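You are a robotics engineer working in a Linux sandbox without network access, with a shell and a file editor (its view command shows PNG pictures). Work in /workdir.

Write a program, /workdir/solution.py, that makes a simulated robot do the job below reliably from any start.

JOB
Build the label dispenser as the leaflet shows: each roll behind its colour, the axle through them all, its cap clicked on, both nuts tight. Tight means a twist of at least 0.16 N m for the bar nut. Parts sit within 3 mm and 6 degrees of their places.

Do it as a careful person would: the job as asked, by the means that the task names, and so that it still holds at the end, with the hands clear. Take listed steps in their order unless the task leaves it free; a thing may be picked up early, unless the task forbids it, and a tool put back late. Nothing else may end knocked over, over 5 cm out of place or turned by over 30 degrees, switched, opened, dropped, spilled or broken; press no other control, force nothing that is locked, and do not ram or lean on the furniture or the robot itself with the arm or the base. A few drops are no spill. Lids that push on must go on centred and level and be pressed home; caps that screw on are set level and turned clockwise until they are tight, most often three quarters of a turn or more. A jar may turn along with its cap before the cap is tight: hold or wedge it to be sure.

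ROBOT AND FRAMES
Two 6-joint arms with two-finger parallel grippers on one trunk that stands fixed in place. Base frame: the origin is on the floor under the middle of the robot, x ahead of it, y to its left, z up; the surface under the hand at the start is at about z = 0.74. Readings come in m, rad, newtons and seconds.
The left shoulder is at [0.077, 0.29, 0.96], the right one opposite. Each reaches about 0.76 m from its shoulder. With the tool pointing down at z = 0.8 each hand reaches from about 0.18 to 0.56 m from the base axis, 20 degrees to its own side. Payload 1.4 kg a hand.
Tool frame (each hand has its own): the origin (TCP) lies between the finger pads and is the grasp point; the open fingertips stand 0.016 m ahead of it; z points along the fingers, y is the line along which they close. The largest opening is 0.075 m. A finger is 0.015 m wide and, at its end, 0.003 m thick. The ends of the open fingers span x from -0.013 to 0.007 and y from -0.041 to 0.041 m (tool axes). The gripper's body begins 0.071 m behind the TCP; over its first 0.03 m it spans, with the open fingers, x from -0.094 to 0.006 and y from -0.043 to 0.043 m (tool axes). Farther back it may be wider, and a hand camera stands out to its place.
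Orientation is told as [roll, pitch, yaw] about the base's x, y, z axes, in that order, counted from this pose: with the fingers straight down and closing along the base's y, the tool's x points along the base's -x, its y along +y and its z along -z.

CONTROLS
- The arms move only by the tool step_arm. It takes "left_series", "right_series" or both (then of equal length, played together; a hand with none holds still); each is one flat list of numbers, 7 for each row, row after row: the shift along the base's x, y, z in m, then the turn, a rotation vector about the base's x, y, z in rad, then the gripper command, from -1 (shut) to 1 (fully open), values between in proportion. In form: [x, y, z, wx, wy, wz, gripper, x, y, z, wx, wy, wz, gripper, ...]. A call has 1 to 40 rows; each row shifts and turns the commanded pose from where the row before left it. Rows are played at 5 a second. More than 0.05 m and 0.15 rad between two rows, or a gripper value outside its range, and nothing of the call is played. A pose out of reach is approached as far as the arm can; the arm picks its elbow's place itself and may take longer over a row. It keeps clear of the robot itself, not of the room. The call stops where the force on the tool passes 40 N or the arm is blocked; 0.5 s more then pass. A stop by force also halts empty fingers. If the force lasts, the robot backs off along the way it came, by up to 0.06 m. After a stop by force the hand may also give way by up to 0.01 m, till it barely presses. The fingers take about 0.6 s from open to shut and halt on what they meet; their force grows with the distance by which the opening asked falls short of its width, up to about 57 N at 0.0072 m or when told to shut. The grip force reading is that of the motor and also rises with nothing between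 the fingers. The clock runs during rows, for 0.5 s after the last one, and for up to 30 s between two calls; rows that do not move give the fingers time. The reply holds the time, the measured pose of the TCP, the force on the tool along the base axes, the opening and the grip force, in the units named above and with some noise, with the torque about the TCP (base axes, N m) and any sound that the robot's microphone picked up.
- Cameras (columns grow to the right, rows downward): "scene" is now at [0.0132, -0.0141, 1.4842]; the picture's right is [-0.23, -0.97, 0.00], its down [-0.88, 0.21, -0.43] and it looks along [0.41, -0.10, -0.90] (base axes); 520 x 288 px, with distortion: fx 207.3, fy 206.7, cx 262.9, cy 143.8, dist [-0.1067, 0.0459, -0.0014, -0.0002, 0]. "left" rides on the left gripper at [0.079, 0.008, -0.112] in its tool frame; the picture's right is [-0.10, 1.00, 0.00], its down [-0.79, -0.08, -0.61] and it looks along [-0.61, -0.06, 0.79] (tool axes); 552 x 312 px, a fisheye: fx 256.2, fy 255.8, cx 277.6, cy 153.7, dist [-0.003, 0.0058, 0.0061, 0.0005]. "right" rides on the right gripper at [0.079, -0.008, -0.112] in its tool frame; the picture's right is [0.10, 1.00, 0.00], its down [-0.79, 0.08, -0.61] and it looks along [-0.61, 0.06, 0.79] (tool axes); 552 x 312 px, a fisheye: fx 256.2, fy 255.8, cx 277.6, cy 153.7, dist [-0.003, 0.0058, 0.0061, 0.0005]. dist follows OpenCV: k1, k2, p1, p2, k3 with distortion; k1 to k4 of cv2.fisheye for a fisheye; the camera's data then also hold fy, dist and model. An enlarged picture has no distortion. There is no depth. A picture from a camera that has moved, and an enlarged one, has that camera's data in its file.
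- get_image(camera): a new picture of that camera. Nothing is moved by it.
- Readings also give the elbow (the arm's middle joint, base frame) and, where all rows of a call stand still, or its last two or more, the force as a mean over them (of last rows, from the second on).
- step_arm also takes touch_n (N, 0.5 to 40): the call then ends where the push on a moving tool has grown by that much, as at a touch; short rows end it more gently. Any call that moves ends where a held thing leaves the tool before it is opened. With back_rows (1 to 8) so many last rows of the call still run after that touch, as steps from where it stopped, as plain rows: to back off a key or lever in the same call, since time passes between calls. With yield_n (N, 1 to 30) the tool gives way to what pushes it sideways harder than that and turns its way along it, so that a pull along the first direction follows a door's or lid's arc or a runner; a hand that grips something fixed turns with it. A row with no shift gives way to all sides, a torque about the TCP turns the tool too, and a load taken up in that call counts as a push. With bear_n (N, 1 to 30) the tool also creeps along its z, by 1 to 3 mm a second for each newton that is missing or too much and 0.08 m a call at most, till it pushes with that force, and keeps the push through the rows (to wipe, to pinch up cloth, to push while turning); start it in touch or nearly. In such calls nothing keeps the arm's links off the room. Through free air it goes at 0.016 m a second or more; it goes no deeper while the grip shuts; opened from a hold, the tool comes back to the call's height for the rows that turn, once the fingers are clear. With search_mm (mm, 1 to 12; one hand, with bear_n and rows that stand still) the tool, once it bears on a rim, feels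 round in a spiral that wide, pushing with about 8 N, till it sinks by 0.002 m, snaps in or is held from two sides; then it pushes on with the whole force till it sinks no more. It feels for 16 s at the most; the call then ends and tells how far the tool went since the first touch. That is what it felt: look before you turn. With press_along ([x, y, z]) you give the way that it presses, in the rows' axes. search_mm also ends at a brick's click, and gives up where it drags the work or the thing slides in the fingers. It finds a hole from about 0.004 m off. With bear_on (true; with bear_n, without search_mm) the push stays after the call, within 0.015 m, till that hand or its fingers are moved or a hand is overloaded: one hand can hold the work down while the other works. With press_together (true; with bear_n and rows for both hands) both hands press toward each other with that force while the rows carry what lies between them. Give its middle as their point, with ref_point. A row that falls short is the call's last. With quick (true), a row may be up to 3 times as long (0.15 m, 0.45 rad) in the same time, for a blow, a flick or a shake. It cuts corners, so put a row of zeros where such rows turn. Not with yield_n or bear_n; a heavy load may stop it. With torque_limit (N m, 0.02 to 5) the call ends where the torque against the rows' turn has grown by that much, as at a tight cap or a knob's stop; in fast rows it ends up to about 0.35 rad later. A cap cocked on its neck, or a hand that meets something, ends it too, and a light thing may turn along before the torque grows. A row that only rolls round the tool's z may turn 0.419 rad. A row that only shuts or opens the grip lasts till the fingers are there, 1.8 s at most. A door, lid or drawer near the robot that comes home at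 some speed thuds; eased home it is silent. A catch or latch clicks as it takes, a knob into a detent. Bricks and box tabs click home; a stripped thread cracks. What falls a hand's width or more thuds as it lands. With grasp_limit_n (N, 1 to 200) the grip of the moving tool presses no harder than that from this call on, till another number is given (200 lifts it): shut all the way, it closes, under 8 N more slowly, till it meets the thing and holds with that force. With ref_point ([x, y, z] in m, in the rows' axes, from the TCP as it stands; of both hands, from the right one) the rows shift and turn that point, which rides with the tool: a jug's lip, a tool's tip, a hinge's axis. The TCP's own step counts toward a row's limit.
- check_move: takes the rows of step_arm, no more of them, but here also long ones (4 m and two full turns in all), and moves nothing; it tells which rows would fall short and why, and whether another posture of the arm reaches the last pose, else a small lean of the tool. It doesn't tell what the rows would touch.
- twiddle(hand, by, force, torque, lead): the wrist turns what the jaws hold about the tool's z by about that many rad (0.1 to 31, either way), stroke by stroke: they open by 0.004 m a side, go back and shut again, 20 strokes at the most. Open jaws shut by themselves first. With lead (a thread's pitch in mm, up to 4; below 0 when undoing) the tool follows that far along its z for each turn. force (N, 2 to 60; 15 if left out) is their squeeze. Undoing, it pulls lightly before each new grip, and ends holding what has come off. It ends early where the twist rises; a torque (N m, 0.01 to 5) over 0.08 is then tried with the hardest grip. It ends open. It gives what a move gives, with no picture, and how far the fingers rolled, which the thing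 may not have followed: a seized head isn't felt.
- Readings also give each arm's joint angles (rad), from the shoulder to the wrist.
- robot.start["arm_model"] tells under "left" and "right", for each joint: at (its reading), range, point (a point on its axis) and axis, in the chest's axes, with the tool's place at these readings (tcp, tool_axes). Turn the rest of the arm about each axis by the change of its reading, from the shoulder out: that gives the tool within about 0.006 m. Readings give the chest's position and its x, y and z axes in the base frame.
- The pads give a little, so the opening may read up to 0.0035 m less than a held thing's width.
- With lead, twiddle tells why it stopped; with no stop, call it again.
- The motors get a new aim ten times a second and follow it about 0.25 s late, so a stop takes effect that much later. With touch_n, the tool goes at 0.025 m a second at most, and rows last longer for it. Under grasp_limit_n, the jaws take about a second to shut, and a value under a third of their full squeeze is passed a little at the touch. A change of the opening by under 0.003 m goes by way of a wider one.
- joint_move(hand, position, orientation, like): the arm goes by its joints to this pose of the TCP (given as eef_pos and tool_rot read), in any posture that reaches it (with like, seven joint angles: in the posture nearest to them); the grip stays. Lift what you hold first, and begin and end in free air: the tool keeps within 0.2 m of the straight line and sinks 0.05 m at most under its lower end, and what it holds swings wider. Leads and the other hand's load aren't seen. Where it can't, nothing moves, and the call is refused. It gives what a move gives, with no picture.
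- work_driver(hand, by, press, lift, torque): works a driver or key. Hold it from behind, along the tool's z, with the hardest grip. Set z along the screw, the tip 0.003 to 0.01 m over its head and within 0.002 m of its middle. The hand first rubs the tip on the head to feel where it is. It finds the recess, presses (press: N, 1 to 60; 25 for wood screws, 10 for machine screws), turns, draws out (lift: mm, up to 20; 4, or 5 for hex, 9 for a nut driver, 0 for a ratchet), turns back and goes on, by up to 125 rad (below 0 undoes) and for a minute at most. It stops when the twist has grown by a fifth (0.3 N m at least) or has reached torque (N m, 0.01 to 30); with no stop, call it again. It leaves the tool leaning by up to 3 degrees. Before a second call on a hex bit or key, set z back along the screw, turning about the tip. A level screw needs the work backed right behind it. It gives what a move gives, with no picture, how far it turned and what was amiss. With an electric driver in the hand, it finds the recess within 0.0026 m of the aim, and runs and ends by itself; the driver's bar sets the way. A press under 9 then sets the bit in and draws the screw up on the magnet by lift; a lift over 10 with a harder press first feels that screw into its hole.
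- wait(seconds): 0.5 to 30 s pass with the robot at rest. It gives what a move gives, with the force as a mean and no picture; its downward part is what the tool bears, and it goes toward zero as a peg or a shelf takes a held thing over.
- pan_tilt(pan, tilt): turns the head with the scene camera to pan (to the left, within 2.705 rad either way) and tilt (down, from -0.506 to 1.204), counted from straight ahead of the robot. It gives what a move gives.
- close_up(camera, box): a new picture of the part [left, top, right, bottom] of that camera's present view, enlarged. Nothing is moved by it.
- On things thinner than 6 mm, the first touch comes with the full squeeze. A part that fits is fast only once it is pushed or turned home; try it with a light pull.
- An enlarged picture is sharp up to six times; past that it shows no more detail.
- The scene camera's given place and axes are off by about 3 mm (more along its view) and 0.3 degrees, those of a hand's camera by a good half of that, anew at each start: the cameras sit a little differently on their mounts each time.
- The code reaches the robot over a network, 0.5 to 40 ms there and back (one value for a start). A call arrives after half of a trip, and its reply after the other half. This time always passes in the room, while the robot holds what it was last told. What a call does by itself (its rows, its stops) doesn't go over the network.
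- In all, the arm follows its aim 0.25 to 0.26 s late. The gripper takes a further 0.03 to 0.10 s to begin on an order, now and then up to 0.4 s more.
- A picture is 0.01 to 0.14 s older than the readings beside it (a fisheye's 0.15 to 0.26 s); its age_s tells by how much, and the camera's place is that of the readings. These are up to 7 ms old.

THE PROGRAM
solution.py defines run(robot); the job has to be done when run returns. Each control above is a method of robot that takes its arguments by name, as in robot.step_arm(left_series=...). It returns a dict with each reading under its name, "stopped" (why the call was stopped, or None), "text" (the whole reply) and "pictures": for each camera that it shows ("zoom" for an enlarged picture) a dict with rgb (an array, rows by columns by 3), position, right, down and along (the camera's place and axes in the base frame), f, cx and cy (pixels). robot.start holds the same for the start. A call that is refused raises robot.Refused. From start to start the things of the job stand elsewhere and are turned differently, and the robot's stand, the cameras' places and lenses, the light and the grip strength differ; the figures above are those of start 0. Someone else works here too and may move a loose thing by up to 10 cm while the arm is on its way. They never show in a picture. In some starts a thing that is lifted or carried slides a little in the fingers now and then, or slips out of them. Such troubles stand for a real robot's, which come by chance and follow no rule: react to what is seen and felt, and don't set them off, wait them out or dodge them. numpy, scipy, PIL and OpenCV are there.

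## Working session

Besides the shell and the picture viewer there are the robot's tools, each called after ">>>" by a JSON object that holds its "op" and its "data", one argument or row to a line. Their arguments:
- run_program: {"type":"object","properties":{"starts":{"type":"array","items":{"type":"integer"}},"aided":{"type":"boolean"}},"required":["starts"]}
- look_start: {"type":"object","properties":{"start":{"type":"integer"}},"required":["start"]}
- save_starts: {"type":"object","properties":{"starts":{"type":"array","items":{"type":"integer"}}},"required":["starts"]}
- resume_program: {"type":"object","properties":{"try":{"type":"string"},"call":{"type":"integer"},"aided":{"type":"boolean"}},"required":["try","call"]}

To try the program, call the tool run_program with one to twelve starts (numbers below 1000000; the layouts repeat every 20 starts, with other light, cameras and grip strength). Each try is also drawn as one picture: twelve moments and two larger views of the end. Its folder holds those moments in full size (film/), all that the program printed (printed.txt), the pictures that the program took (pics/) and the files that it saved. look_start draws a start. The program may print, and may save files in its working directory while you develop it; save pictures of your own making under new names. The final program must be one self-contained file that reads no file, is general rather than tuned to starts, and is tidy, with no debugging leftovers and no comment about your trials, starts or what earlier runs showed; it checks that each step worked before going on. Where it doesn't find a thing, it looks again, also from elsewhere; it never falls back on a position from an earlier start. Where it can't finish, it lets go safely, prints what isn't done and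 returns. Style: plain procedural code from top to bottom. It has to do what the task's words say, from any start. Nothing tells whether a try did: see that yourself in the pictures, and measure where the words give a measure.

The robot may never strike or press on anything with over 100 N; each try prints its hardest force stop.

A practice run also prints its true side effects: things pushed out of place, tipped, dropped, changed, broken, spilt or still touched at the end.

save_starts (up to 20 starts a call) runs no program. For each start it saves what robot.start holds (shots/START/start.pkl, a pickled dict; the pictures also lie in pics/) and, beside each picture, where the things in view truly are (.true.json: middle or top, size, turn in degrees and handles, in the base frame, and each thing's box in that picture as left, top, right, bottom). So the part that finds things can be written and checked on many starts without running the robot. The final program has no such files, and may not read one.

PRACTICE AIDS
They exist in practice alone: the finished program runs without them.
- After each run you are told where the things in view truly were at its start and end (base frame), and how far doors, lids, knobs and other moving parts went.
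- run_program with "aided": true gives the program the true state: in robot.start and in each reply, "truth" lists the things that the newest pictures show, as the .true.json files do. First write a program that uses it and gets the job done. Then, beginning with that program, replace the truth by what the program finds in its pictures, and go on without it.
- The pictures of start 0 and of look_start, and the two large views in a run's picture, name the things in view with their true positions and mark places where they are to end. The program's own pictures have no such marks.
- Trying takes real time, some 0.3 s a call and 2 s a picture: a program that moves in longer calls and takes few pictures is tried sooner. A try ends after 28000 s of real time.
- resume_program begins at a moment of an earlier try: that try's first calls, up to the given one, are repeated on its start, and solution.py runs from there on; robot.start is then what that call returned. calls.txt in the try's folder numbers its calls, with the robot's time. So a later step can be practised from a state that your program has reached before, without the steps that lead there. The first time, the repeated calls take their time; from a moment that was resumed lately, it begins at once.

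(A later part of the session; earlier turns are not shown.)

```bash
cd /workdir && ls && wc -l src/*.py && diff -rq src src_bak7
```

```text
ba1.py
ba2.py
ba3.py
ba4.py
ba5.py
build.py
caps.py
dims.py
dims2.py
dump
e1.py
e2.py
e3.py
e4.py
e5.py
e6.py
ed1.py
ex.sh
exp1.py
exp10.py
exp11.py
exp12.py
exp13.py
exp2.py
exp3.py
exp4.py
exp5.py
exp6.py
exp7.py
exp8.py
exp9.py
explib.py
fing.py
fits
fm.py
forces.py
fs.py
geo0.py
kv.py
lg.sh
lint.py
meas.py
mont.py
off.py
pics
rect.py
rolls.py
rp.py
runs
shots
slides.py
solution.py
src
src_bak1
src_bak2
src_bak3
src_bak4
src_bak5
src_bak6
src_bak7
start0
t1.py
t10.py
t11.py
t12.py
t13.py
t14.py
t2.py
t20.py
t21.py
t22.py
t23.py
t24.py
t25.py
t26.py
t3.py
t30.py
t31.py
t32.py
t33.py
t34.py
t35.py
t36.py
t37.py
t38.py
t39.py
t4.py
t40.py
t41.py
t42.py
t43.py
t5.py
t6.py
t7.py
t8.py
t9.py
tmp
  101 src/a_geometry.py
  168 src/b_shapes.py
  183 src/c_filter.py
  327 src/d_vision.py
  162 src/dev.py
   93 src/e_motion.py
  189 src/f_search.py
  141 src/g_planning.py
  297 src/h_handling.py
  278 src/j_assembly.py
   82 src/k_job.py
 2021 total
Files src/b_shapes.py and src_bak7/b_shapes.py differ
Files src/f_search.py and src_bak7/f_search.py differ
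Files src/g_planning.py and src_bak7/g_planning.py differ
```

```bash
cd /workdir && diff src_bak7/g_planning.py src/g_planning.py; diff src_bak7/b_shapes.py src/b_shapes.py; cat build.py
```

```text
38a39,47
> # Slanting grips, by which a part that has fallen over is turned upright: pitch and the fingertips' place.
> GRIPS["plate"] += [(1, tip_at((0, y, -0.002), downward(np.pi / 2, pitch)), 2 * PLATE_RADIUS)
>                    for pitch, y in ((-1.02, -0.0017), (0.8, 0.0027))]
> GRIPS["roll"] += [(1, side @ tip_at((0, y, -0.004), downward(np.pi / 2, pitch)), 2 * ROLL_RADIUS)
>                   for side in spins(Z, 2) for pitch, y in ((-1.0, 0.003), (0.75, -0.003))]
> for round_part, middle in (("nut", 0.011), ("cap", 0)):
>     GRIPS[round_part] += [(1, tip_at(middle * Z + 0.003 * rotation[:, 2], rotation), 0.024)
>                           for rotation in (downward(0, pitch) for pitch in (-2.6, -1.3, -1.0, 0.8, 1.4, 2.35))]
> 
130c130
<     edges = [ring(radius, (0, 0, z), 40) for radius, z in profile]
---
>     edges = [ring(radius, (0, 0, z), 40) for radius, z in profile + [(0.0055, -CAP_HALF)]]
import sys,glob
# build.py [exp.py] [--final]
parts=sorted(glob.glob('/workdir/src/[a-z]_*.py'))
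s=''.join(open(p).read() for p in parts)
if '--final' not in sys.argv:
    s+='\n\n'+open('/workdir/src/dev.py').read()
    for a in sys.argv[1:]: s+=open(a).read()
else: s=s.rstrip()+'\n'
compile(s,'solution.py','exec')
open('/workdir/solution.py','w').write(s)
```

```bash
cd /workdir && diff src_bak7/f_search.py src/f_search.py; cat src/a_geometry.py src/b_shapes.py src/c_filter.py
```

```text
18c18
<          "cap": [(CAP_HALF, 0), (0.012, np.pi / 2)],
---
>          "cap": [(CAP_HALF, 0), (CAP_HALF, np.pi), (0.012, np.pi / 2)],
"""Builds the label dispenser: guide bar, nuts, end plates, dividers, rolls, axle and cap.

The arms' own readings are a few millimetres and degrees off, so every step is guided by pictures.
One Kalman filter holds the errors of the arms and cameras and the poses of all parts; it is fed by
fitting the parts' outlines to the edges in enlarged pictures.
"""
import itertools

import cv2
import numpy as np
from scipy.spatial import ConvexHull

HANDS = ("left", "right")
X, Y, Z = np.eye(3)
TOOL_DOWN = np.diag([-1.0, 1.0, -1.0])
MAX_OPENING = 0.075
ARM_STIFFNESS = 1500   # N/m, in a soft posture

ROBOT = {}    # the robot, its newest readings and the cameras' lenses
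ARMS = {}     # for each hand: kinematic model, read pose, opening, what it holds
FRAMES = {}   # parts, fingers and cameras, each posed on a parent frame
BELIEF = {}   # the filter's state vector and covariance


class Trouble(Exception):
    """A step did not work."""


# ---------------------------------------------------------------- rigid motions

def turn(vector):
    """Rotation matrix of a rotation vector."""
    return cv2.Rodrigues(np.asarray(vector, float))[0]


def turn_vector(rotation):
    """Rotation vector of a rotation matrix."""
    sine = (rotation - rotation.T)[[2, 0, 1], [1, 2, 0]] / 2
    if np.linalg.norm(sine) < 1e-3 and np.trace(rotation) > 0:
        return sine
    return cv2.Rodrigues(np.ascontiguousarray(rotation))[0].ravel()


def pose(position=(0, 0, 0), rotation=np.eye(3)):
    matrix = np.eye(4)
    matrix[:3, :3] = rotation
    matrix[:3, 3] = position
    return matrix


def inverse(matrix):
    return pose(-matrix[:3, :3].T @ matrix[:3, 3], matrix[:3, :3].T)


def apply(matrix, points):
    return np.asarray(points, float) @ matrix[:3, :3].T + matrix[:3, 3]


def shifted(matrix, shift):
    return pose(shift) @ matrix


def turned_about(point, vector):
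    """The motion that turns everything about an axis through a point."""
    rotation = turn(vector)
    return pose(point - rotation @ point, rotation)


def difference(goal, start):
    """Shift and rotation vector that lead from one pose to another."""
    return np.r_[goal[:3, 3] - start[:3, 3], turn_vector(goal[:3, :3] @ start[:3, :3].T)]


def unit(vector):
    return vector / np.linalg.norm(vector, axis=-1, keepdims=True)


def angle_between(first, second):
    return np.arctan2(np.linalg.norm(np.cross(first, second)), first @ second)


def shortest_turn(start, end):
    """Rotation vector that takes one direction to another."""
    axis = np.cross(start, end)
    return axis / max(np.linalg.norm(axis), 1e-9) * angle_between(start, end)


def spins(axis, count):
    return [pose(rotation=turn(2 * np.pi * index / count * axis)) for index in range(count)]


def downward(yaw=0.0, pitch=0.0, roll=0.0):
    """Tool orientation: straight down, then tilted, then turned about the vertical."""
    return turn(yaw * Z) @ turn(pitch * Y) @ turn(roll * X) @ TOOL_DOWN


def twists(axes, points):
    """Columns of velocity at the origin and spin, for turns about axes through points."""
    return np.vstack([np.cross(points, axes).T, axes.T])


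# ---------------------------------------------------------------- the kit and the hands (metres)

BOARD_HEIGHT = 0.009
BOARD_FRONT, BOARD_BACK, BOARD_HALF = -0.113, 0.163, 0.428
BASE_HEIGHT = 0.022
BASE_FRONT, BASE_BACK, BASE_HALF = -0.068, 0.040, 0.145
SLOT_PITCH, SLOT_DEPTH = 0.034, 0.014
STUD_X, STUD_Y, STUD_HEIGHT, WASHER_HEIGHT = -0.052, 0.128, 0.0226, 0.0016
BAR_HEIGHT = 0.012
PLATE_RADIUS, PLATE_FOOT, PLATE_HALF, PLATE_HOLE = 0.028, 0.044, 0.0025, 0.0063
AXLE_HEIGHT = PLATE_FOOT - SLOT_DEPTH
AXLE_HALF, KNOB_LENGTH = 0.121, 0.020
ROLL_RADIUS, ROLL_HALF = 0.027, 0.012
NUT_HEIGHT, NUT_BOSS, NUT_PITCH = 0.017, 0.005, 0.001
CAP_HALF = 0.010
FINGER_TIP = 0.0156
ALONG_Y = pose(rotation=turn(-np.pi / 2 * X))


def polyline(corners, step=0.003, closed=False):
    """Edge samples, each a point and a direction, along straight lines."""
    corners = np.array(corners, float)
    ends = np.roll(corners, -1, axis=0) if closed else corners[1:]
    samples = []
    for start, end in zip(corners, ends):
        count = max(1, round(np.linalg.norm(end - start) / step))
        along = (np.arange(count)[:, None] + 0.5) / count
        samples.append(np.hstack([start + along * (end - start), np.tile(unit(end - start), (count, 1))]))
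    return np.vstack(samples)


def ring(radius, centre, count=32):
    """Edge samples on a circle about the z axis."""
    angles = np.linspace(0, 2 * np.pi, count, endpoint=False)
    outward = np.c_[np.cos(angles), np.sin(angles), 0 * angles]
    return np.hstack([np.array(centre) + radius * outward, np.cross(Z, outward)])


def placed(matrix, edges):
    return np.hstack([apply(matrix, edges[:, :3]), edges[:, 3:] @ matrix[:3, :3].T])


def rectangle(xs, ys, z):
    return [(xs[0], ys[0], z), (xs[1], ys[0], z), (xs[1], ys[1], z), (xs[0], ys[1], z)]


def box(xs, ys, zs):
    return np.array(list(itertools.product(xs, ys, zs)), float)


def turned_body(profile, count=24):
    """Corners of a body of revolution about z, given as (radius, height) pairs."""
    return np.vstack([ring(radius, (0, 0, height), count)[:, :3] for radius, height in profile])


def shape(edges=(), solids=(), rounds=()):
    """A model: sharp edges, convex solids (as corners) and cylinders (pose, radius, from, to)."""
    planes = [np.unique(ConvexHull(corners).equations.round(7), axis=0) for corners in solids]
    edges = np.vstack([np.zeros((0, 6)), *edges])
    return {"edges": edges, "rounds": list(rounds), "corners": list(solids), "planes": planes,
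            "points": np.vstack([edges[:, :3], *solids])}


def base_shape():
    outline = (BASE_FRONT, BASE_BACK), (-BASE_HALF, BASE_HALF)
    edges = [polyline(rectangle(*outline, 0), 0.004, True)]
    solids, rounds = [box(*outline, (-BASE_HEIGHT, 0))], []
    for y in np.arange(-3, 4) * SLOT_PITCH:
        edges.append(polyline(rectangle((-0.0285, 0.0285), (y - 0.003, y + 0.003), 0), 0.003, True))
    for y, side in itertools.product(np.arange(-2.5, 3) * SLOT_PITCH, (-1, 1)):
        section = [(0.006, 0), (0.0195, 0), (0.0205, 0.011)]
        solids.append(np.array([(side * x, y + half, z) for x, z in section for half in (-0.01, 0.01)]))
    for y in (-STUD_Y, STUD_Y):
        stud = pose((STUD_X, y, 0))
        edges.append(ring(0.008, (STUD_X, y, WASHER_HEIGHT), 16))
        solids.append(apply(stud, turned_body([(0.003, 0), (0.003, STUD_HEIGHT)], 12)))
        rounds.append((stud, 0.003, 0.004, STUD_HEIGHT - 0.002))
    return shape(edges, solids, rounds)


def bar_shape():
    outline, top = ((-0.008, 0.008), (-0.14, 0.14)), BAR_HEIGHT / 2
    edges = [polyline(rectangle(*outline, z), 0.004, True) for z in (-top, top)]
    edges += [polyline([(x, y, -top), (x, y, top)]) for x, y in itertools.product(*outline)]
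    edges += [ring(0.0036, (0, y, z), 16) for y in (-STUD_Y, STUD_Y) for z in (-top, top)]
    return shape(edges, [box(*outline, (-top, top))])


def plate_shape():
    """The origin is the middle of the hole; the plate's thickness lies along y."""
    arc = [(PLATE_RADIUS * np.cos(a), PLATE_RADIUS * np.sin(a)) for a in np.linspace(0, np.pi, 11)]
    outline = arc + [(-PLATE_RADIUS, -PLATE_FOOT), (PLATE_RADIUS, -PLATE_FOOT)]
    faces = [np.array([(x, y, z) for x, z in outline]) for y in (-PLATE_HALF, PLATE_HALF)]
    edges = [polyline(face, 0.0025, True) for face in faces]
    edges += [polyline([faces[0][k], faces[1][k]], 0.001) for k in (-2, -1)]
    edges += [placed(ALONG_Y, ring(PLATE_HOLE, (0, 0, y), 20)) for y in (-PLATE_HALF, PLATE_HALF)]
    return shape(edges, [np.vstack(faces)])


def roll_shape():
    edges = [placed(ALONG_Y, ring(radius, (0, 0, y), count))
             for y in (-ROLL_HALF, ROLL_HALF) for radius, count in ((ROLL_RADIUS, 64), (0.012, 20))]
    body = turned_body([(ROLL_RADIUS, -ROLL_HALF), (ROLL_RADIUS, ROLL_HALF)])
    return shape(edges, [apply(ALONG_Y, body)], [(ALONG_Y, ROLL_RADIUS, -ROLL_HALF, ROLL_HALF)])


def axle_shape():
    """The tip points along y."""
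    neck, cone = KNOB_LENGTH - AXLE_HALF, AXLE_HALF - 0.007
    knob = [(0.012, 0.001 - AXLE_HALF), (0.012, neck)]
    edges = [placed(ALONG_Y, ring(radius, (0, 0, y), 32)) for radius, y in knob]
    edges.append(placed(ALONG_Y, ring(0.002, (0, 0, AXLE_HALF), 12)))
    bodies = [turned_body(knob), turned_body([(0.005, neck), (0.005, cone), (0.002, AXLE_HALF)], 16)]
    rounds = [(ALONG_Y, 0.012, knob[0][1], neck), (ALONG_Y, 0.005, neck, cone)]
    return shape(edges, [apply(ALONG_Y, body) for body in bodies], rounds)


def nut_shape():
    """The origin is the middle of the underside."""
    head = [(0.0118, NUT_BOSS + 0.0004), (0.0118, NUT_HEIGHT - 0.001), (0.0109, NUT_HEIGHT)]
    boss = [(0.0073, 0), (0.0073, NUT_BOSS)]
    edges = [ring(radius, (0, 0, z), 40) for radius, z in head[:2]]
    edges += [ring(0.0033, (0, 0, NUT_HEIGHT), 32), ring(0.0073, (0, 0, 0), 20)]
    return shape(edges, [turned_body(head), turned_body(boss)], [(pose(), 0.012, head[0][1], head[1][1])])


def cap_shape():
    """The closed end points along z."""
    profile = [(0.012, -CAP_HALF), (0.012, CAP_HALF - 0.002), (0.010, CAP_HALF)]
    edges = [ring(radius, (0, 0, z), 40) for radius, z in profile + [(0.0055, -CAP_HALF)]]
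    return shape(edges, [turned_body(profile)], [(pose(), 0.012, -CAP_HALF, CAP_HALF - 0.002)])


def finger_shape(side):
    """One finger in tool axes, with its pad in the plane y = 0."""
    mirror = np.array([1, side, 1])
    tip = box((-0.0057, 0.0058), (0, 0.0029), (FINGER_TIP,)) * mirror
    knee = box((-0.0291, 0.0056), (0, 0.0079), (-0.0105,)) * mirror
    waist = box((-0.057, 0.0062), (0, 0.0182), (-0.038,)) * mirror
    flare = box((-0.088, 0.0065), (0, 0.0235), (-0.05,)) * mirror
    root = box((-0.088, 0.007), (0, 0.0305), (-0.071,)) * mirror
    edges = [polyline([tip[2], tip[0], knee[0]], 0.001),
             polyline([tip[3], knee[3], 0.7 * knee[3] + 0.3 * root[3]], 0.001)]
    return shape(edges, [np.vstack([tip, knee]), np.vstack([knee, waist]), np.vstack([waist, flare, root])])


def hand_shape():
    """The gripper's body, rail and motor in tool axes."""
    motor = apply(pose((-0.044, 0, 0)), turned_body([(0.032, -0.19), (0.032, -0.09)], 12))
    rail = box((-0.005, 0.007), (-0.048, 0.048), (-0.071, -0.061))
    return shape([], [box((-0.094, 0.006), (-0.048, 0.048), (-0.101, -0.071)), rail, motor])


SHAPES = {"base": base_shape(), "bar": bar_shape(), "plate": plate_shape(), "roll": roll_shape(),
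          "axle": axle_shape(), "nut": nut_shape(), "cap": cap_shape(), "hand": hand_shape(),
          "finger -1": finger_shape(-1), "finger 1": finger_shape(1), "none": shape(),
          "heels": shape([], [box((-0.09, -0.07), (-0.036, 0.036), (-0.071, -0.05))]),
          "camera": shape([], [box((-0.012, 0.012), (-0.012, 0.012), (-0.028, -0.002))]),
          "axle stand": shape([], [box((-0.01, 0.01), ys, (-0.019, 0.004))
                                   for ys in ((-0.076, -0.056), (0.063, 0.083))]),
          "plate stand": shape([], [box((-0.038, 0.038), (-0.022, 0.022), (-0.046, -0.031))]),
          "board": shape([], [box((BOARD_FRONT - 0.003, BOARD_BACK + 0.003), (-BOARD_HALF - 0.003, BOARD_HALF + 0.003),
                                  (-BASE_HEIGHT - 2 * BOARD_HEIGHT, -BASE_HEIGHT))]),
          "trunk": shape([], [box((0, 0.19), (-0.3, 0.3), (0.6, 0.85))]),
          "leaflet": shape([], [box((0.205, 0.3), (-0.23, 0.23), (-BASE_HEIGHT, 0.3))])}
OBSTACLES = ("base", "bar", "plate", "roll", "axle", "nut", "cap", "leaflet")


# ---------------------------------------------------------------- kinematics

def chain(hand, angles):
    """The tool's pose and each joint's axis and place at these joint angles."""
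    arm = ARMS[hand]
    motion, axes, points = pose(), [], []
    for axis, point, angle in zip(arm["axes"], arm["points"], angles - arm["home"]):
        axes.append(motion[:3, :3] @ axis)
        points.append(apply(motion, point))
        motion = motion @ turned_about(point, angle * axis)
    return motion @ arm["tool"], np.array(axes), np.array(points)


def joints_for(hand, goal):
    """Joint angles that put the tool at a pose, and the smallest room that a joint has left."""
    arm = ARMS[hand]
    reach = goal[:3, 3] - 0.044 * goal[:3, 0] - 0.15 * goal[:3, 2] - arm["points"][0]
    heading = np.arctan2(reach[1], reach[0]) * arm["axes"][0][2]
    angles = np.array([heading, 0.6, 1.5, 1.0, 1.57, 0.0])
    for _ in range(25):
        tool, axes, points = chain(hand, angles)
        error = difference(goal, tool)
        if np.abs(error).max() < 1e-4:
            low, high = arm["range"].T
            return angles, min((angles - low).min(), (high - angles).min(), 0.4 * angles[2] ** 2)
        jacobian = twists(axes, points - tool[:3, 3])
        step = np.linalg.solve(jacobian.T @ jacobian + 1e-5 * np.eye(6), jacobian.T @ error)
        angles = angles + step / max(1.0, np.abs(step).max() / 0.6)
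    return angles, -1.0


def gravity_torques(tool, axes, points):
    """Rough torque of the arm's own weight on each joint."""
    weights = [(1, 1.5, points[1:3].mean(0)), (2, 1.0, points[2:4].mean(0)), (3, 0.5, points[4]),
               (5, 0.9, apply(tool, (-0.03, 0, -0.11)))]
    torques = np.zeros(6)
    for last, mass, centre in weights:
        moments = np.cross(centre - points, -9.81 * mass * Z)
        torques[:last + 1] += (moments * axes).sum(1)[:last + 1]
    return torques


# ---------------------------------------------------------------- the filter

SHOULDER_ERROR = np.array([0.008, 0.005, 0.004, 0.007, 0.012, 0.004])
JOINT_OFFSET = np.array([0.01, 0.015, 0.015, 0.045, 0.045, 0.05])
JOINT_SAG = np.array([0, 0.0008, 0.001, 0.009, 0.011, 0])
JOINT_PLAY = np.array([0.003, 0.002, 0.003, 0.003, 0.003, 0.003])
SCENE_CAMERA_ERROR = np.array([0.003, 0.003, 0.005, 0.005, 0.005, 0.005])


def new_states(spread, mean=0.0):
    """Appends states to the filter and returns their indices."""
    count = len(BELIEF["mean"])
    BELIEF["mean"] = np.r_[BELIEF["mean"], np.zeros(len(spread)) + mean]
    BELIEF["cov"] = np.pad(BELIEF["cov"], (0, len(spread)))
    indices = np.arange(count, count + len(spread))
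    BELIEF["cov"][indices, indices] = np.square(spread)
    return indices


def fade(indices, keep, spread):
    """Lets states forget: each keeps a share of its value and tends to the given spread."""
    BELIEF["mean"][indices] *= keep
    BELIEF["cov"][indices] *= np.reshape(keep, (-1, 1))
    BELIEF["cov"][:, indices] *= keep
    BELIEF["cov"][indices, indices] += (1 - np.square(keep)) * np.square(spread)


def set_frame(name, parent, local, spread, kind=None):
    """Poses a frame on its parent, forgetting what was known of it."""
    if name not in FRAMES:
        FRAMES[name] = {"states": new_states(np.zeros(6)), "kind": kind or "none"}
    FRAMES[name].update(parent=parent, local=local, lost=False)
    fade(FRAMES[name]["states"], np.zeros(6), spread)


def arm_error(hand, angles, mean):
    """The motion from the read to the true tool pose, and its change with the filter's states."""
    arm = ARMS[hand]
    read, axes, points = chain(hand, angles)
    torques = gravity_torques(read, axes, points)
    error = mean[arm["offset"]] + mean[arm["play"]] + mean[arm["sag"]] * torques
    true, axes, points = chain(hand, angles + error)
    shoulder = shifted(turned_about(arm["points"][0], mean[arm["shoulder"][3:]]), mean[arm["shoulder"][:3]])
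    joints = twists(axes @ shoulder[:3, :3].T, apply(shoulder, points))
    jacobian = np.zeros((6, len(mean)))
    jacobian[:, arm["shoulder"]] = np.hstack([np.eye(6, 3), twists(np.eye(3), arm["points"][0])])
    jacobian[:, arm["offset"]] = jacobian[:, arm["play"]] = joints
    jacobian[:, arm["sag"]] = joints * torques
    return shoulder @ true @ inverse(read), jacobian


def frame(name, mean):
    """The pose of a hand or frame, and its twist for a change of each of the filter's states."""
    if name == "room":
        return pose(), np.zeros((6, len(mean)))
    if name in HANDS:
        error, jacobian = arm_error(name, ARMS[name]["angles"], mean)
        return error @ ARMS[name]["read"], jacobian
    entry = FRAMES[name]
    matrix, jacobian = frame(entry["parent"], mean)
    error = mean[entry["states"]]
    matrix = matrix @ entry["local"] @ pose(error[:3], turn(error[3:]))
    jacobian[:3, entry["states"][:3]] = matrix[:3, :3] @ turn(-error[3:])
    jacobian[:, entry["states"][3:]] = twists(matrix[:3, :3].T, matrix[:3, 3])
    return matrix, jacobian


def where(name, seen_from="room"):
    """The best estimate of a pose."""
    return inverse(frame(seen_from, BELIEF["mean"])[0]) @ frame(name, BELIEF["mean"])[0]


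def doubt(name, seen_from):
    """The standard deviation of a frame's position, as seen from another."""
    relative = frame(name, BELIEF["mean"])[1] - frame(seen_from, BELIEF["mean"])[1]
    shift = relative[:3] + np.cross(relative[3:].T, where(name)[:3, 3]).T
    return np.sqrt(np.trace(shift @ BELIEF["cov"] @ shift.T))


def reading_for(hand, goal):
    """The pose that the arm reads when the tool truly is at the goal, with its joint angles."""
    mean = BELIEF["mean"].copy()
    mean[ARMS[hand]["play"]] = 0
    reading = inverse(arm_error(hand, ARMS[hand]["angles"], mean)[0]) @ goal
    angles, room = joints_for(hand, reading)
    return inverse(arm_error(hand, angles, mean)[0]) @ goal, angles, room


def note_readings(reply):
    """Takes over the readings of a reply, and lets the filter follow the arms."""
    ROBOT["last"] = reply
    ROBOT["heard"] += str(reply.get("heard", ""))
    for hand in HANDS:
        arm = ARMS[hand]
        roll, pitch, yaw = reply[hand + "_tool_rot"]
        angles = np.array(reply[hand + "_joint angles"])[arm["joints"]]
        travel = np.abs(angles - arm["angles"])
        if travel.max() > 0:
            fade(arm["play"], np.exp(-travel / 0.02 - travel.max() / 0.2), JOINT_PLAY)
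            BELIEF["cov"][arm["offset"], arm["offset"]] += min(travel.max(), 0.5) * 0.002 ** 2
        arm.update(read=pose(reply[hand + "_eef_pos"], downward(yaw, pitch, roll)), angles=angles,
                   gap=reply[hand + "_finger_gap"])
        for side in (-1, 1):
            FRAMES[f"{hand} finger {side}"]["local"] = pose(side * arm["gap"] / 2 * Y)


def camera_pose(picture):
    axes = np.array([picture["right"], picture["down"], picture["along"]], float).T
    return pose(picture["position"], turn(turn_vector(axes)))


def set_up(robot):
    """Fills the tables from what the robot tells at the start."""
    start = robot.start
    for table in (ROBOT, ARMS, FRAMES, BELIEF):
        table.clear()
    ROBOT.update(robot=robot, lenses=dict(start["pictures"]), random=np.random.default_rng(0), heard="",
                 stands=[])
    BELIEF.update(mean=np.zeros(0), cov=np.zeros((0, 0)))
    chest = pose(start["chest position"], np.array(start["chest axes"], float).T)
    for hand in HANDS:
        model = start["arm_model"][hand]
        joints = np.flatnonzero(np.abs(model["axis"]).sum(1))
        home = np.array(model["at"])[joints]
        ARMS[hand] = {
            "joints": joints, "home": home, "angles": home, "range": np.array(model["range"])[joints],
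            "axes": unit(np.array(model["axis"])[joints]) @ chest[:3, :3].T,
            "points": apply(chest, np.array(model["point"])[joints]),
            "tool": chest @ pose(model["tcp"], turn(turn_vector(np.array(model["tool_axes"]).T))),
            "shoulder": new_states(SHOULDER_ERROR), "offset": new_states(JOINT_OFFSET), "play": new_states(JOINT_PLAY),
            "sag": new_states(JOINT_SAG / 2, JOINT_SAG), "opening": MAX_OPENING, "holds": None}
        set_frame(hand + " body", hand, pose(), np.zeros(6), "hand")
        for side in (-1, 1):
            set_frame(f"{hand} finger {side}", hand, pose(), np.zeros(6), f"finger {side}")
    note_readings(start)
    for hand in HANDS:
        mount = inverse(ARMS[hand]["read"]) @ camera_pose(start["pictures"][hand])
        set_frame(hand + " camera", hand, mount, [0.002] * 3 + [0.003] * 3, "camera")
    set_frame("scene camera", "room", camera_pose(start["pictures"]["scene"]), SCENE_CAMERA_ERROR)
```

```bash
cd /workdir && cat src/d_vision.py src/e_motion.py
```

```text
# ---------------------------------------------------------------- pictures and outlines

DIRECTIONS = 8


def lens_pixels(camera, points):
    """Where points appear in a camera's whole picture."""
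    lens = ROBOT["lenses"][camera]
    x, y, z = apply(inverse(where(camera + " camera")), points).T
    radius = np.hypot(x, y) + 1e-9
    if lens["model"] == "fisheye":
        bent = np.arctan2(radius, z)
    else:
        slope = np.minimum(radius / np.maximum(z, 1e-3), 1.6)
        bent = slope * (1 + lens["dist"][0] * slope ** 2 + lens["dist"][1] * slope ** 4)
    return np.c_[x, y] * (lens["f"] * bent / radius)[:, None] + (lens["cx"], lens["cy"])


def greenness(image):
    return 2 * image[..., 1] - image[..., 0] - image[..., 2]


def mat_pixels(image):
    """Where the green mat fills the neighbourhood of a pixel: its lines and shadows belong to no part."""
    image = cv2.medianBlur(image, 5)
    green = greenness(image)
    mat = (green > 0.14) & (green < 0.5) & (np.abs(image[..., 0] - image[..., 2]) < 0.25)
    mat &= green > 0.72 * np.median(green[mat] if mat.any() else 0)
    return cv2.erode(cv2.dilate(np.uint8(mat), np.ones((3, 3))), np.ones((9, 9))) > 0


def prepare(camera, picture):
    """A view: the picture, with the nearest edge pixel of each direction for every pixel."""
    image = cv2.GaussianBlur(np.log(picture["rgb"].astype(np.float32) + 30), (0, 0), 0.8)
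    green = cv2.GaussianBlur(greenness(image), (0, 0), 0.8)
    gradients = [cv2.Sobel(np.dstack([image, green]), cv2.CV_32F, *order) * 250 for order in ((1, 0), (0, 1))]
    channel = np.hypot(*gradients).argmax(2)[..., None]
    across, down = [np.take_along_axis(gradient, channel, 2)[..., 0] for gradient in gradients]
    mat = mat_pixels(image)
    edges = (cv2.Canny(across.astype(np.int16), down.astype(np.int16), 35, 70, L2gradient=True) > 0) & ~mat
    direction = np.arctan2(down, across) * DIRECTIONS / np.pi
    nearest = np.full((DIRECTIONS, *edges.shape, 2), -999, np.int16)
    for index in range(DIRECTIONS):
        mask = edges & (np.abs((direction - index + DIRECTIONS / 2) % DIRECTIONS - DIRECTIONS / 2) < 0.9)
        if mask.any():
            labels = cv2.distanceTransformWithLabels(np.uint8(~mask), cv2.DIST_L2, 5,
                                                     labelType=cv2.DIST_LABEL_PIXEL)[1]
            nearest[index] = np.argwhere(mask)[:, ::-1].astype(np.int16)[labels - 1]
    hsv = cv2.cvtColor(picture["rgb"].astype(np.float32) / 255, cv2.COLOR_RGB2HSV)
    return {"camera": camera + " camera", "rgb": picture["rgb"], "hsv": hsv, "nearest": nearest,
            "image": np.dstack([np.exp(0.5 * image), 6 * green]), "mat": mat, "f": picture["f"],
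            "centre": np.array([picture["cx"], picture["cy"]]), "size": np.array(edges.shape[::-1])}


def pixel_box(camera, points, margin):
    """The corners of the part of a camera's picture that covers the points and a margin round them."""
    points = np.reshape(points, (-1, 1, 3)) + box(*[(-margin, margin)] * 3)
    pixels = lens_pixels(camera, points.reshape(-1, 3))
    size = np.array(ROBOT["lenses"][camera]["rgb"].shape[1::-1])
    low = np.clip(pixels.min(0), 0, size - 40)
    return low, np.clip(pixels.max(0), low + 40, size)


def enlarge(camera, low, high):
    reply = ROBOT["robot"].close_up(camera=camera, box=[int(value) for value in (*low, *high)])
    picture = reply["pictures"]["zoom"]
    if camera in HANDS:
        ARMS[camera]["read"] = camera_pose(picture) @ inverse(FRAMES[camera + " camera"]["local"])
    return picture


def look(camera, points, margin=0.01):
    """An enlarged view that covers the points, with a margin in metres round them."""
    return prepare(camera, enlarge(camera, *pixel_box(camera, points, margin)))


def stitch(pictures, points):
    """One view of the points, put together from enlarged pictures of the scene camera."""
    focus = 850.0
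    seen = apply(inverse(where("scene camera")), points)
    pixels = focus * np.clip(seen[:, :2] / seen[:, 2:], -1.3, 1.3)
    size = np.ptp(pixels, axis=0).astype(int)
    total, weight = np.zeros((size[1], size[0], 3), np.float32), np.full((size[1], size[0], 1), 1e-6, np.float32)
    for picture in pictures:
        scale = focus / picture["f"]
        shift = -pixels.min(0) - scale * np.array([picture["cx"], picture["cy"]])
        warp = np.c_[scale * np.eye(2), shift]
        share = np.outer(*map(np.bartlett, picture["rgb"].shape[:2]))
        share = cv2.warpAffine(share, warp, size)[..., None]
        total += share * cv2.warpAffine(picture["rgb"], warp, size, flags=cv2.INTER_CUBIC)
        weight += share
    centre = -pixels.min(0)
    return prepare("scene", {"rgb": np.uint8(total / weight), "f": focus, "cx": centre[0], "cy": centre[1]})


def overview(points):
    """A sharp view of a wide area from the scene camera."""
    low, high = pixel_box("scene", points, 0)
    tile = np.minimum((140, 78), high - low)
    starts = [np.linspace(first, last, int(np.ceil((last - first) / (0.8 * length))) + 1)
              for first, last, length in zip(low, high - tile, tile)]
    return stitch([enlarge("scene", start, start + tile) for start in itertools.product(*starts)], points)


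def project(view, points):
    """Pixels of points that are given in the camera's axes."""
    return view["centre"] + view["f"] * points[..., :2] / np.maximum(points[..., 2:], 1e-3)


def inside(view, pixels, border=3):
    return ((pixels > border) & (pixels < view["size"] - 1 - border)).all(-1)


def behind(planes, eye, points, grow):
    """Which points a convex solid, grown by a margin, hides from the eye."""
    start = planes[:, :3] @ eye + planes[:, 3] - grow
    fall = start - (points @ planes[:, :3].T + planes[:, 3] - grow)
    crossing = start / np.where(np.abs(fall) < 1e-12, 1e-12, fall)
    enter = np.where(fall >= 0, crossing, 0).max(1, initial=0)
    return enter < np.where(fall < 0, crossing, 1).min(1, initial=1)


def behind_arm(hand, eye, points):
    """Which points the links of an arm hide from the eye."""
    joints = chain(hand, ARMS[hand]["angles"])[2]
    links = [np.linspace(joints[k], joints[k + 1], count) for k, count in ((1, 8), (2, 8), (3, 3))]
    centres, rays = np.vstack(links) - eye, points - eye
    along = np.clip(rays @ centres.T / (rays ** 2).sum(1)[:, None], 0, 1)
    return (np.linalg.norm(along[..., None] * rays[:, None] - centres, axis=2) < 0.045).any(1)


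def all_poses(mean):
    """The pose of every frame."""
    poses = {name: frame(name, mean)[0] for name in ("room", *HANDS)}
    while len(poses) < len(FRAMES) + 3:
        for name, entry in FRAMES.items():
            if name not in poses and entry["parent"] in poses:
                error = mean[entry["states"]]
                poses[name] = poses[entry["parent"]] @ entry["local"] @ pose(error[:3], turn(error[3:]))
    return poses


def unhidden(camera, points, poses, own=None):
    """Which points a camera sees past the parts, hands and arms."""
    eye = poses[camera][:3, 3]
    hidden = np.zeros(len(points), bool)
    for name, entry in FRAMES.items():
        if name not in poses or entry["lost"] and name != own:
            continue
        into = inverse(poses[name])
        local_eye, local_points = apply(into, eye), apply(into, points)
        for planes in SHAPES[entry["kind"]]["planes"]:
            hidden |= behind(planes, local_eye, local_points, -0.0002 if name == own else 0.0003)
    if camera == "scene camera" and "left" in poses:
        hidden |= behind_arm("left", eye, points) | behind_arm("right", eye, points)
    return ~hidden


def outline(name, eye, focus):
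    """A part's edges and, for an eye in the part's axes, the outlines of round faces that show wide enough."""
    model = SHAPES[FRAMES[name]["kind"]]
    edges = [model["edges"]]
    for matrix, radius, start, end in model["rounds"]:
        x, y, _ = apply(inverse(matrix), eye)
        if 1.5 < np.hypot(x, y) / radius < focus / 6:
            for side in (-1, 1):
                angle = np.arctan2(y, x) + side * np.arccos(radius / np.hypot(x, y))
                ends = [(radius * np.cos(angle), radius * np.sin(angle), z) for z in (start, end)]
                edges.append(placed(matrix, polyline(ends, 0.002 if end - start < 0.05 else 0.003)))
    return np.vstack(edges)


def inner_twins(edges, pixels, normals):
    """Which samples lie just inside another edge, too near it to be told apart in the picture."""
    outward = normals * np.sign(((pixels - pixels.sum(0) / max(len(pixels), 1)) * normals).sum(1))[:, None]
    ahead = outward @ pixels.T - (outward * pixels).sum(1)[:, None]
    first, second = np.nonzero((ahead > 0) & (ahead < 3) & (np.abs(edges[:, 3:] @ edges[:, 3:].T) > 0.995))
    apart = edges[second, :3] - edges[first, :3]
    along = np.abs((apart * edges[first, 3:]).sum(1))
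    twins = (along < 0.0025) & (np.linalg.norm(apart, axis=1) > along + 0.0015)
    return np.isin(np.arange(len(edges)), first[twins])


def direction_index(normals):
    return np.round(np.arctan2(normals[:, 1], normals[:, 0]) * DIRECTIONS / np.pi).astype(int) % DIRECTIONS


def row_and_column(view, pixels):
    """Indices into a picture, for pixels of any shape (..., 2)."""
    column, row = np.moveaxis(np.clip(np.round(pixels), 0, view["size"] - 1).astype(int), -1, 0)
    return row, column


def visible_edges(view, name, poses):
    """Point, pixel and normal in the picture of each edge sample that a view should show."""
    camera, part = poses[view["camera"]], poses[name]
    edges = placed(part, outline(name, apply(inverse(part), camera[:3, 3]), view["f"]))
    seen = placed(inverse(camera), edges)
    pixels = project(view, seen[:, :3])
    along = project(view, seen[:, :3] + 1e-4 * seen[:, 3:]) - pixels
    keep = inside(view, pixels) & (seen[:, 2] > 0.03)
    keep &= np.linalg.norm(along, axis=1) * seen[:, 2] > 2e-5 * view["f"]
    keep[keep] = unhidden(view["camera"], edges[keep, :3], poses, name)
    normals = unit(along[:, ::-1] * (-1, 1) + 1e-12)
    keep[keep] = ~inner_twins(edges[keep], pixels[keep], normals[keep])
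    cells = np.c_[pixels // 4, direction_index(normals)]
    keep = np.flatnonzero(keep)[np.sort(np.unique(cells[keep], axis=0, return_index=True)[1])]
    return edges[keep, :3], pixels[keep], normals[keep]


def expected_edges(view, name, poses):
    """Pixel, normal and the pixel's change with the part's twist, for each visible edge sample."""
    points, pixels, normals = visible_edges(view, name, poses)
    camera = poses[view["camera"]]
    seen = apply(inverse(camera), points)
    slopes = camera[:3, :2].T - (seen[:, :2] / seen[:, 2:])[..., None] * camera[:3, 2]
    slopes *= (view["f"] / seen[:, 2])[:, None, None]
    change = np.concatenate([slopes, np.cross(points[:, None], slopes)], axis=2)
    return pixels, normals, change


def nearest_edges(view, pixels, normals):
    """For pixels of any shape (..., samples, 2): the way to the nearest edge of the same direction."""
    return view["nearest"][(direction_index(normals), *row_and_column(view, pixels))] - pixels


def fine_edges(view, pixels, normals, reach):
    """The distance along each normal to the edge there, to a fraction of a pixel, or NaN."""
    steps = np.arange(-reach - 1.5, reach + 1.6, 0.5)
    profile = 0
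    for aside in (-1.5, 0, 1.5):
        grid = (pixels + aside * normals[:, ::-1] * (-1, 1))[:, None] + steps[:, None] * normals[:, None]
        profile = profile + cv2.remap(view["image"], grid.astype(np.float32), None, cv2.INTER_LINEAR,
                                      borderMode=cv2.BORDER_REPLICATE) / 3
    contrast = np.linalg.norm(profile[:, 4:] - profile[:, :-4], axis=2)
    before, middle, after, steps = contrast[:, :-2], contrast[:, 1:-1], contrast[:, 2:], steps[3:-3]
    peaks = (middle >= before) & (middle > after) & (middle > 0.35)
    best = np.argmax(peaks * np.sqrt(middle) * np.exp(-(steps / reach) ** 2), axis=1)
    before, middle, after = [values[np.arange(len(best)), best] for values in (before, middle, after)]
    offsets = steps[best] + 0.25 * (before - after) / np.minimum(before - 2 * middle + after, -1e-6)
    on_mat = view["mat"][row_and_column(view, pixels + offsets[:, None] * normals)]
    return np.where(peaks.any(1) & ~on_mat, offsets, np.nan)


def search_outline(views, expected, changes):
    """Tries many poses from the prior, slides each onto the nearest edges, and returns the best."""
    every = [slice(None, None, 1 + len(pixels) // 160) for pixels, _, _ in expected]
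    size = changes[0].shape[2]
    spread = max(np.sqrt(np.mean(np.square(change).sum((1, 2)))) for change in changes if len(change))
    guesses = ROBOT["random"].normal(size=(int(np.clip(spread * 12, 30, 300)), size)) * 1.2
    guesses[0] = 0
    for width in np.geomspace(np.clip(spread / 2, 2, 10), 1.2, 9):
        information, pull, score = np.eye(size), -guesses, -0.3 * np.square(guesses).sum(1)
        for view, (pixels, normals, _), change, some in zip(views, expected, changes, every):
            pixels, normals, change = pixels[some], normals[some], change[some]
            ways = nearest_edges(view, pixels + np.einsum("nij,gj->gni", change, guesses), normals)
            weights = 1 / (1 + np.square(ways).sum(2) / width ** 2) ** 2
            slopes = np.einsum("ni,nij->nj", normals, change)
            information = information + (weights[..., None] * slopes).transpose(0, 2, 1) @ slopes / width ** 2
            pull = pull + (weights * (ways * normals).sum(2)) @ slopes / width ** 2
            score = score + np.sqrt(weights).sum(1)
        best = guesses[np.argmax(score)]
        guesses = guesses + np.linalg.solve(information, pull[..., None])[..., 0]
    return best


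def fit(name, views, least=0.5):
    """Fits a part's outline to the views and updates the filter; tells the share of it that is found, or 0."""
    mean, cov = BELIEF["mean"], BELIEF["cov"]
    relative = np.vstack([frame(name, mean)[1] - frame(view["camera"], mean)[1] for view in views])
    variances, axes = np.linalg.eigh(relative @ cov @ relative.T)
    axes = axes[:, variances > 1e-12] / np.sqrt(variances[variances > 1e-12])
    gain = cov @ relative.T @ axes
    motions = (relative @ gain).reshape(len(views), 6, -1)
    guess = np.zeros(gain.shape[1])
    for reach in (None, 4, 2.5, 2):
        poses = all_poses(mean + gain @ guess)
        expected = [expected_edges(view, name, poses) for view in views]
        changes = [change @ motion for (_, _, change), motion in zip(expected, motions)]
        if sum(map(len, changes)) < 15:
            return 0.0
        if reach is None:
            guess = search_outline(views, expected, changes)
            continue
        offsets, slopes, weights = [], [], []
        for view, (pixels, normals, _), change in zip(views, expected, changes):
            if len(pixels):
                offsets.append(fine_edges(view, pixels, normals, reach))
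                slopes.append(np.einsum("ni,nij->nj", normals, change))
                weights.append(np.full(len(pixels), min(1.0, 60 / len(pixels))))
        offsets, slopes, weights = np.concatenate(offsets), np.vstack(slopes), np.concatenate(weights)
        found, offsets = ~np.isnan(offsets), np.nan_to_num(offsets)
        step = np.zeros_like(guess)
        for _ in range(4):
            trust = weights * found / (1 + np.square((offsets - slopes @ step) / (0.3 * reach)))
            information = np.eye(len(guess)) + (slopes.T * trust) @ slopes
            step = np.linalg.solve(information, slopes.T @ (trust * offsets) - guess)
        guess = guess + step
    share = np.mean(found & (np.abs(offsets - slopes @ step) < 1.0))
    FRAMES[name]["match"] = {"share": share, "count": len(found), "surprise": np.linalg.norm(guess)}
    if share < least or np.linalg.norm(guess) > 7:
        return 0.0
    BELIEF["mean"] = mean + gain @ guess
    BELIEF["cov"] = cov - gain @ (np.eye(len(guess)) - np.linalg.inv(information)) @ gain.T
    return share


def refit(name, views, modes, scales=(1, 3), least=0.5):
    """Fits a part that may have moved by multiples of some twists; a wider move must match clearly better."""
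    states, before = np.ix_(FRAMES[name]["states"], FRAMES[name]["states"]), dict(BELIEF)
    best, outcome = 0.0, before
    for index, scale in enumerate(scales):
        BELIEF.update(mean=before["mean"], cov=before["cov"].copy())
        BELIEF["cov"][states] += scale ** 2 * modes.T @ modes
        score = fit(name, views, least) - 0.07 * index
        if score > best:
            best, outcome = score, dict(BELIEF)
        if best > 0.75:
            break
    BELIEF.update(outcome)
    return best > 0


def corners_of(name):
    return apply(where(name), np.vstack(SHAPES[FRAMES[name]["kind"]]["corners"]))




# ---------------------------------------------------------------- moving the arms

def rows_for(hand, steps):
    grip = 2 * ARMS[hand]["opening"] / MAX_OPENING - 1
    return {hand + "_series": [float(value) for step in steps for value in (*step, grip)]}


def check_hands():
    """Raises if a part has left the fingers."""
    for hand, arm in ARMS.items():
        if arm["holds"] and arm["gap"] < arm["width"] - 0.003:
            name = arm["holds"]
            release(hand, "room")
            FRAMES[name]["lost"] = True
            raise Trouble(f"the {name} slipped out of the {hand} hand")


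def play(hand, steps, settle=1, **options):
    """Plays rows of shift and turn; tells whether a limit given in the options ended them."""
    steps = list(steps) + [np.zeros(6)] * settle
    for first in range(0, len(steps), 40):
        reply = ROBOT["robot"].step_arm(**rows_for(hand, steps[first:first + 40]), **options)
        note_readings(reply)
        check_hands()
        if reply["stopped"] and not options:
            raise Trouble(f"the {hand} hand was stopped: {reply['stopped']}")
        if reply["stopped"]:
            return True
    return False


def equal_steps(change, step=0.02):
    count = int(max(np.linalg.norm(change[:3]) / step, np.linalg.norm(change[3:]) / (4 * step))) + 1
    return [change / count] * count


def shift_hand(hand, shift, step=0.01, **options):
    return play(hand, equal_steps(np.r_[shift, 0, 0, 0], step), **options)


def move(hand, goal, step=0.01, **options):
    """Takes the tool to a true pose on a straight line, turning the way that the joints allow."""
    arm = ARMS[hand]
    reading, angles, room = reading_for(hand, goal)
    if room < 0:
        raise Trouble(f"the {hand} hand does not reach its goal")
    change = difference(reading, arm["read"])
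    if np.linalg.norm(change[3:]) < 1.5:
        return play(hand, equal_steps(change, step), **options)
    middle = pose(arm["read"][:3, 3] + change[:3] / 2, chain(hand, (angles + arm["angles"]) / 2)[0][:3, :3])
    halves = difference(middle, arm["read"]), difference(reading, middle)
    return play(hand, equal_steps(halves[0], step) + equal_steps(halves[1], step), **options)


def nudge(hand, goal, step=0.005):
    """Shifts the command by what the tool still lacks of a true pose."""
    play(hand, equal_steps(difference(goal, where(hand)), step))


def follow(hand, goals, **options):
    """Takes the tool along true poses that lie close together, from the first one, where it is."""
    readings = [reading_for(hand, goal)[0] for goal in goals]
    return play(hand, [difference(after, before) for before, after in itertools.pairwise(readings)], **options)


def set_opening(hand, opening, **options):
    ARMS[hand]["opening"] = min(opening, MAX_OPENING)
    play(hand, [], settle=2, **options)


def grasp(hand, name, width, held):
    """Shuts the fingers on a part of this width, which brings it into a known pose between them."""
    opening = ARMS[hand]["opening"]
    set_opening(hand, 0, grasp_limit_n=200)
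    if not width - 0.0035 < ARMS[hand]["gap"] < width + 0.0025:
        set_opening(hand, opening)
        FRAMES[name]["lost"] = True
        raise Trouble(f"the {name} is not between the fingers")
    set_frame(name, hand, held, [0.0007] * 3 + [0.015] * 3)
    ARMS[hand].update(holds=name, width=ARMS[hand]["gap"])


def release(hand, parent):
    name = ARMS[hand]["holds"]
    set_frame(name, parent, where(name, parent), [0.001] * 3 + [0.02] * 3)
    ARMS[hand]["holds"] = None


def let_go(hand, clearance=0.012):
    release(hand, "base")
    set_opening(hand, ARMS[hand]["width"] + clearance)
```

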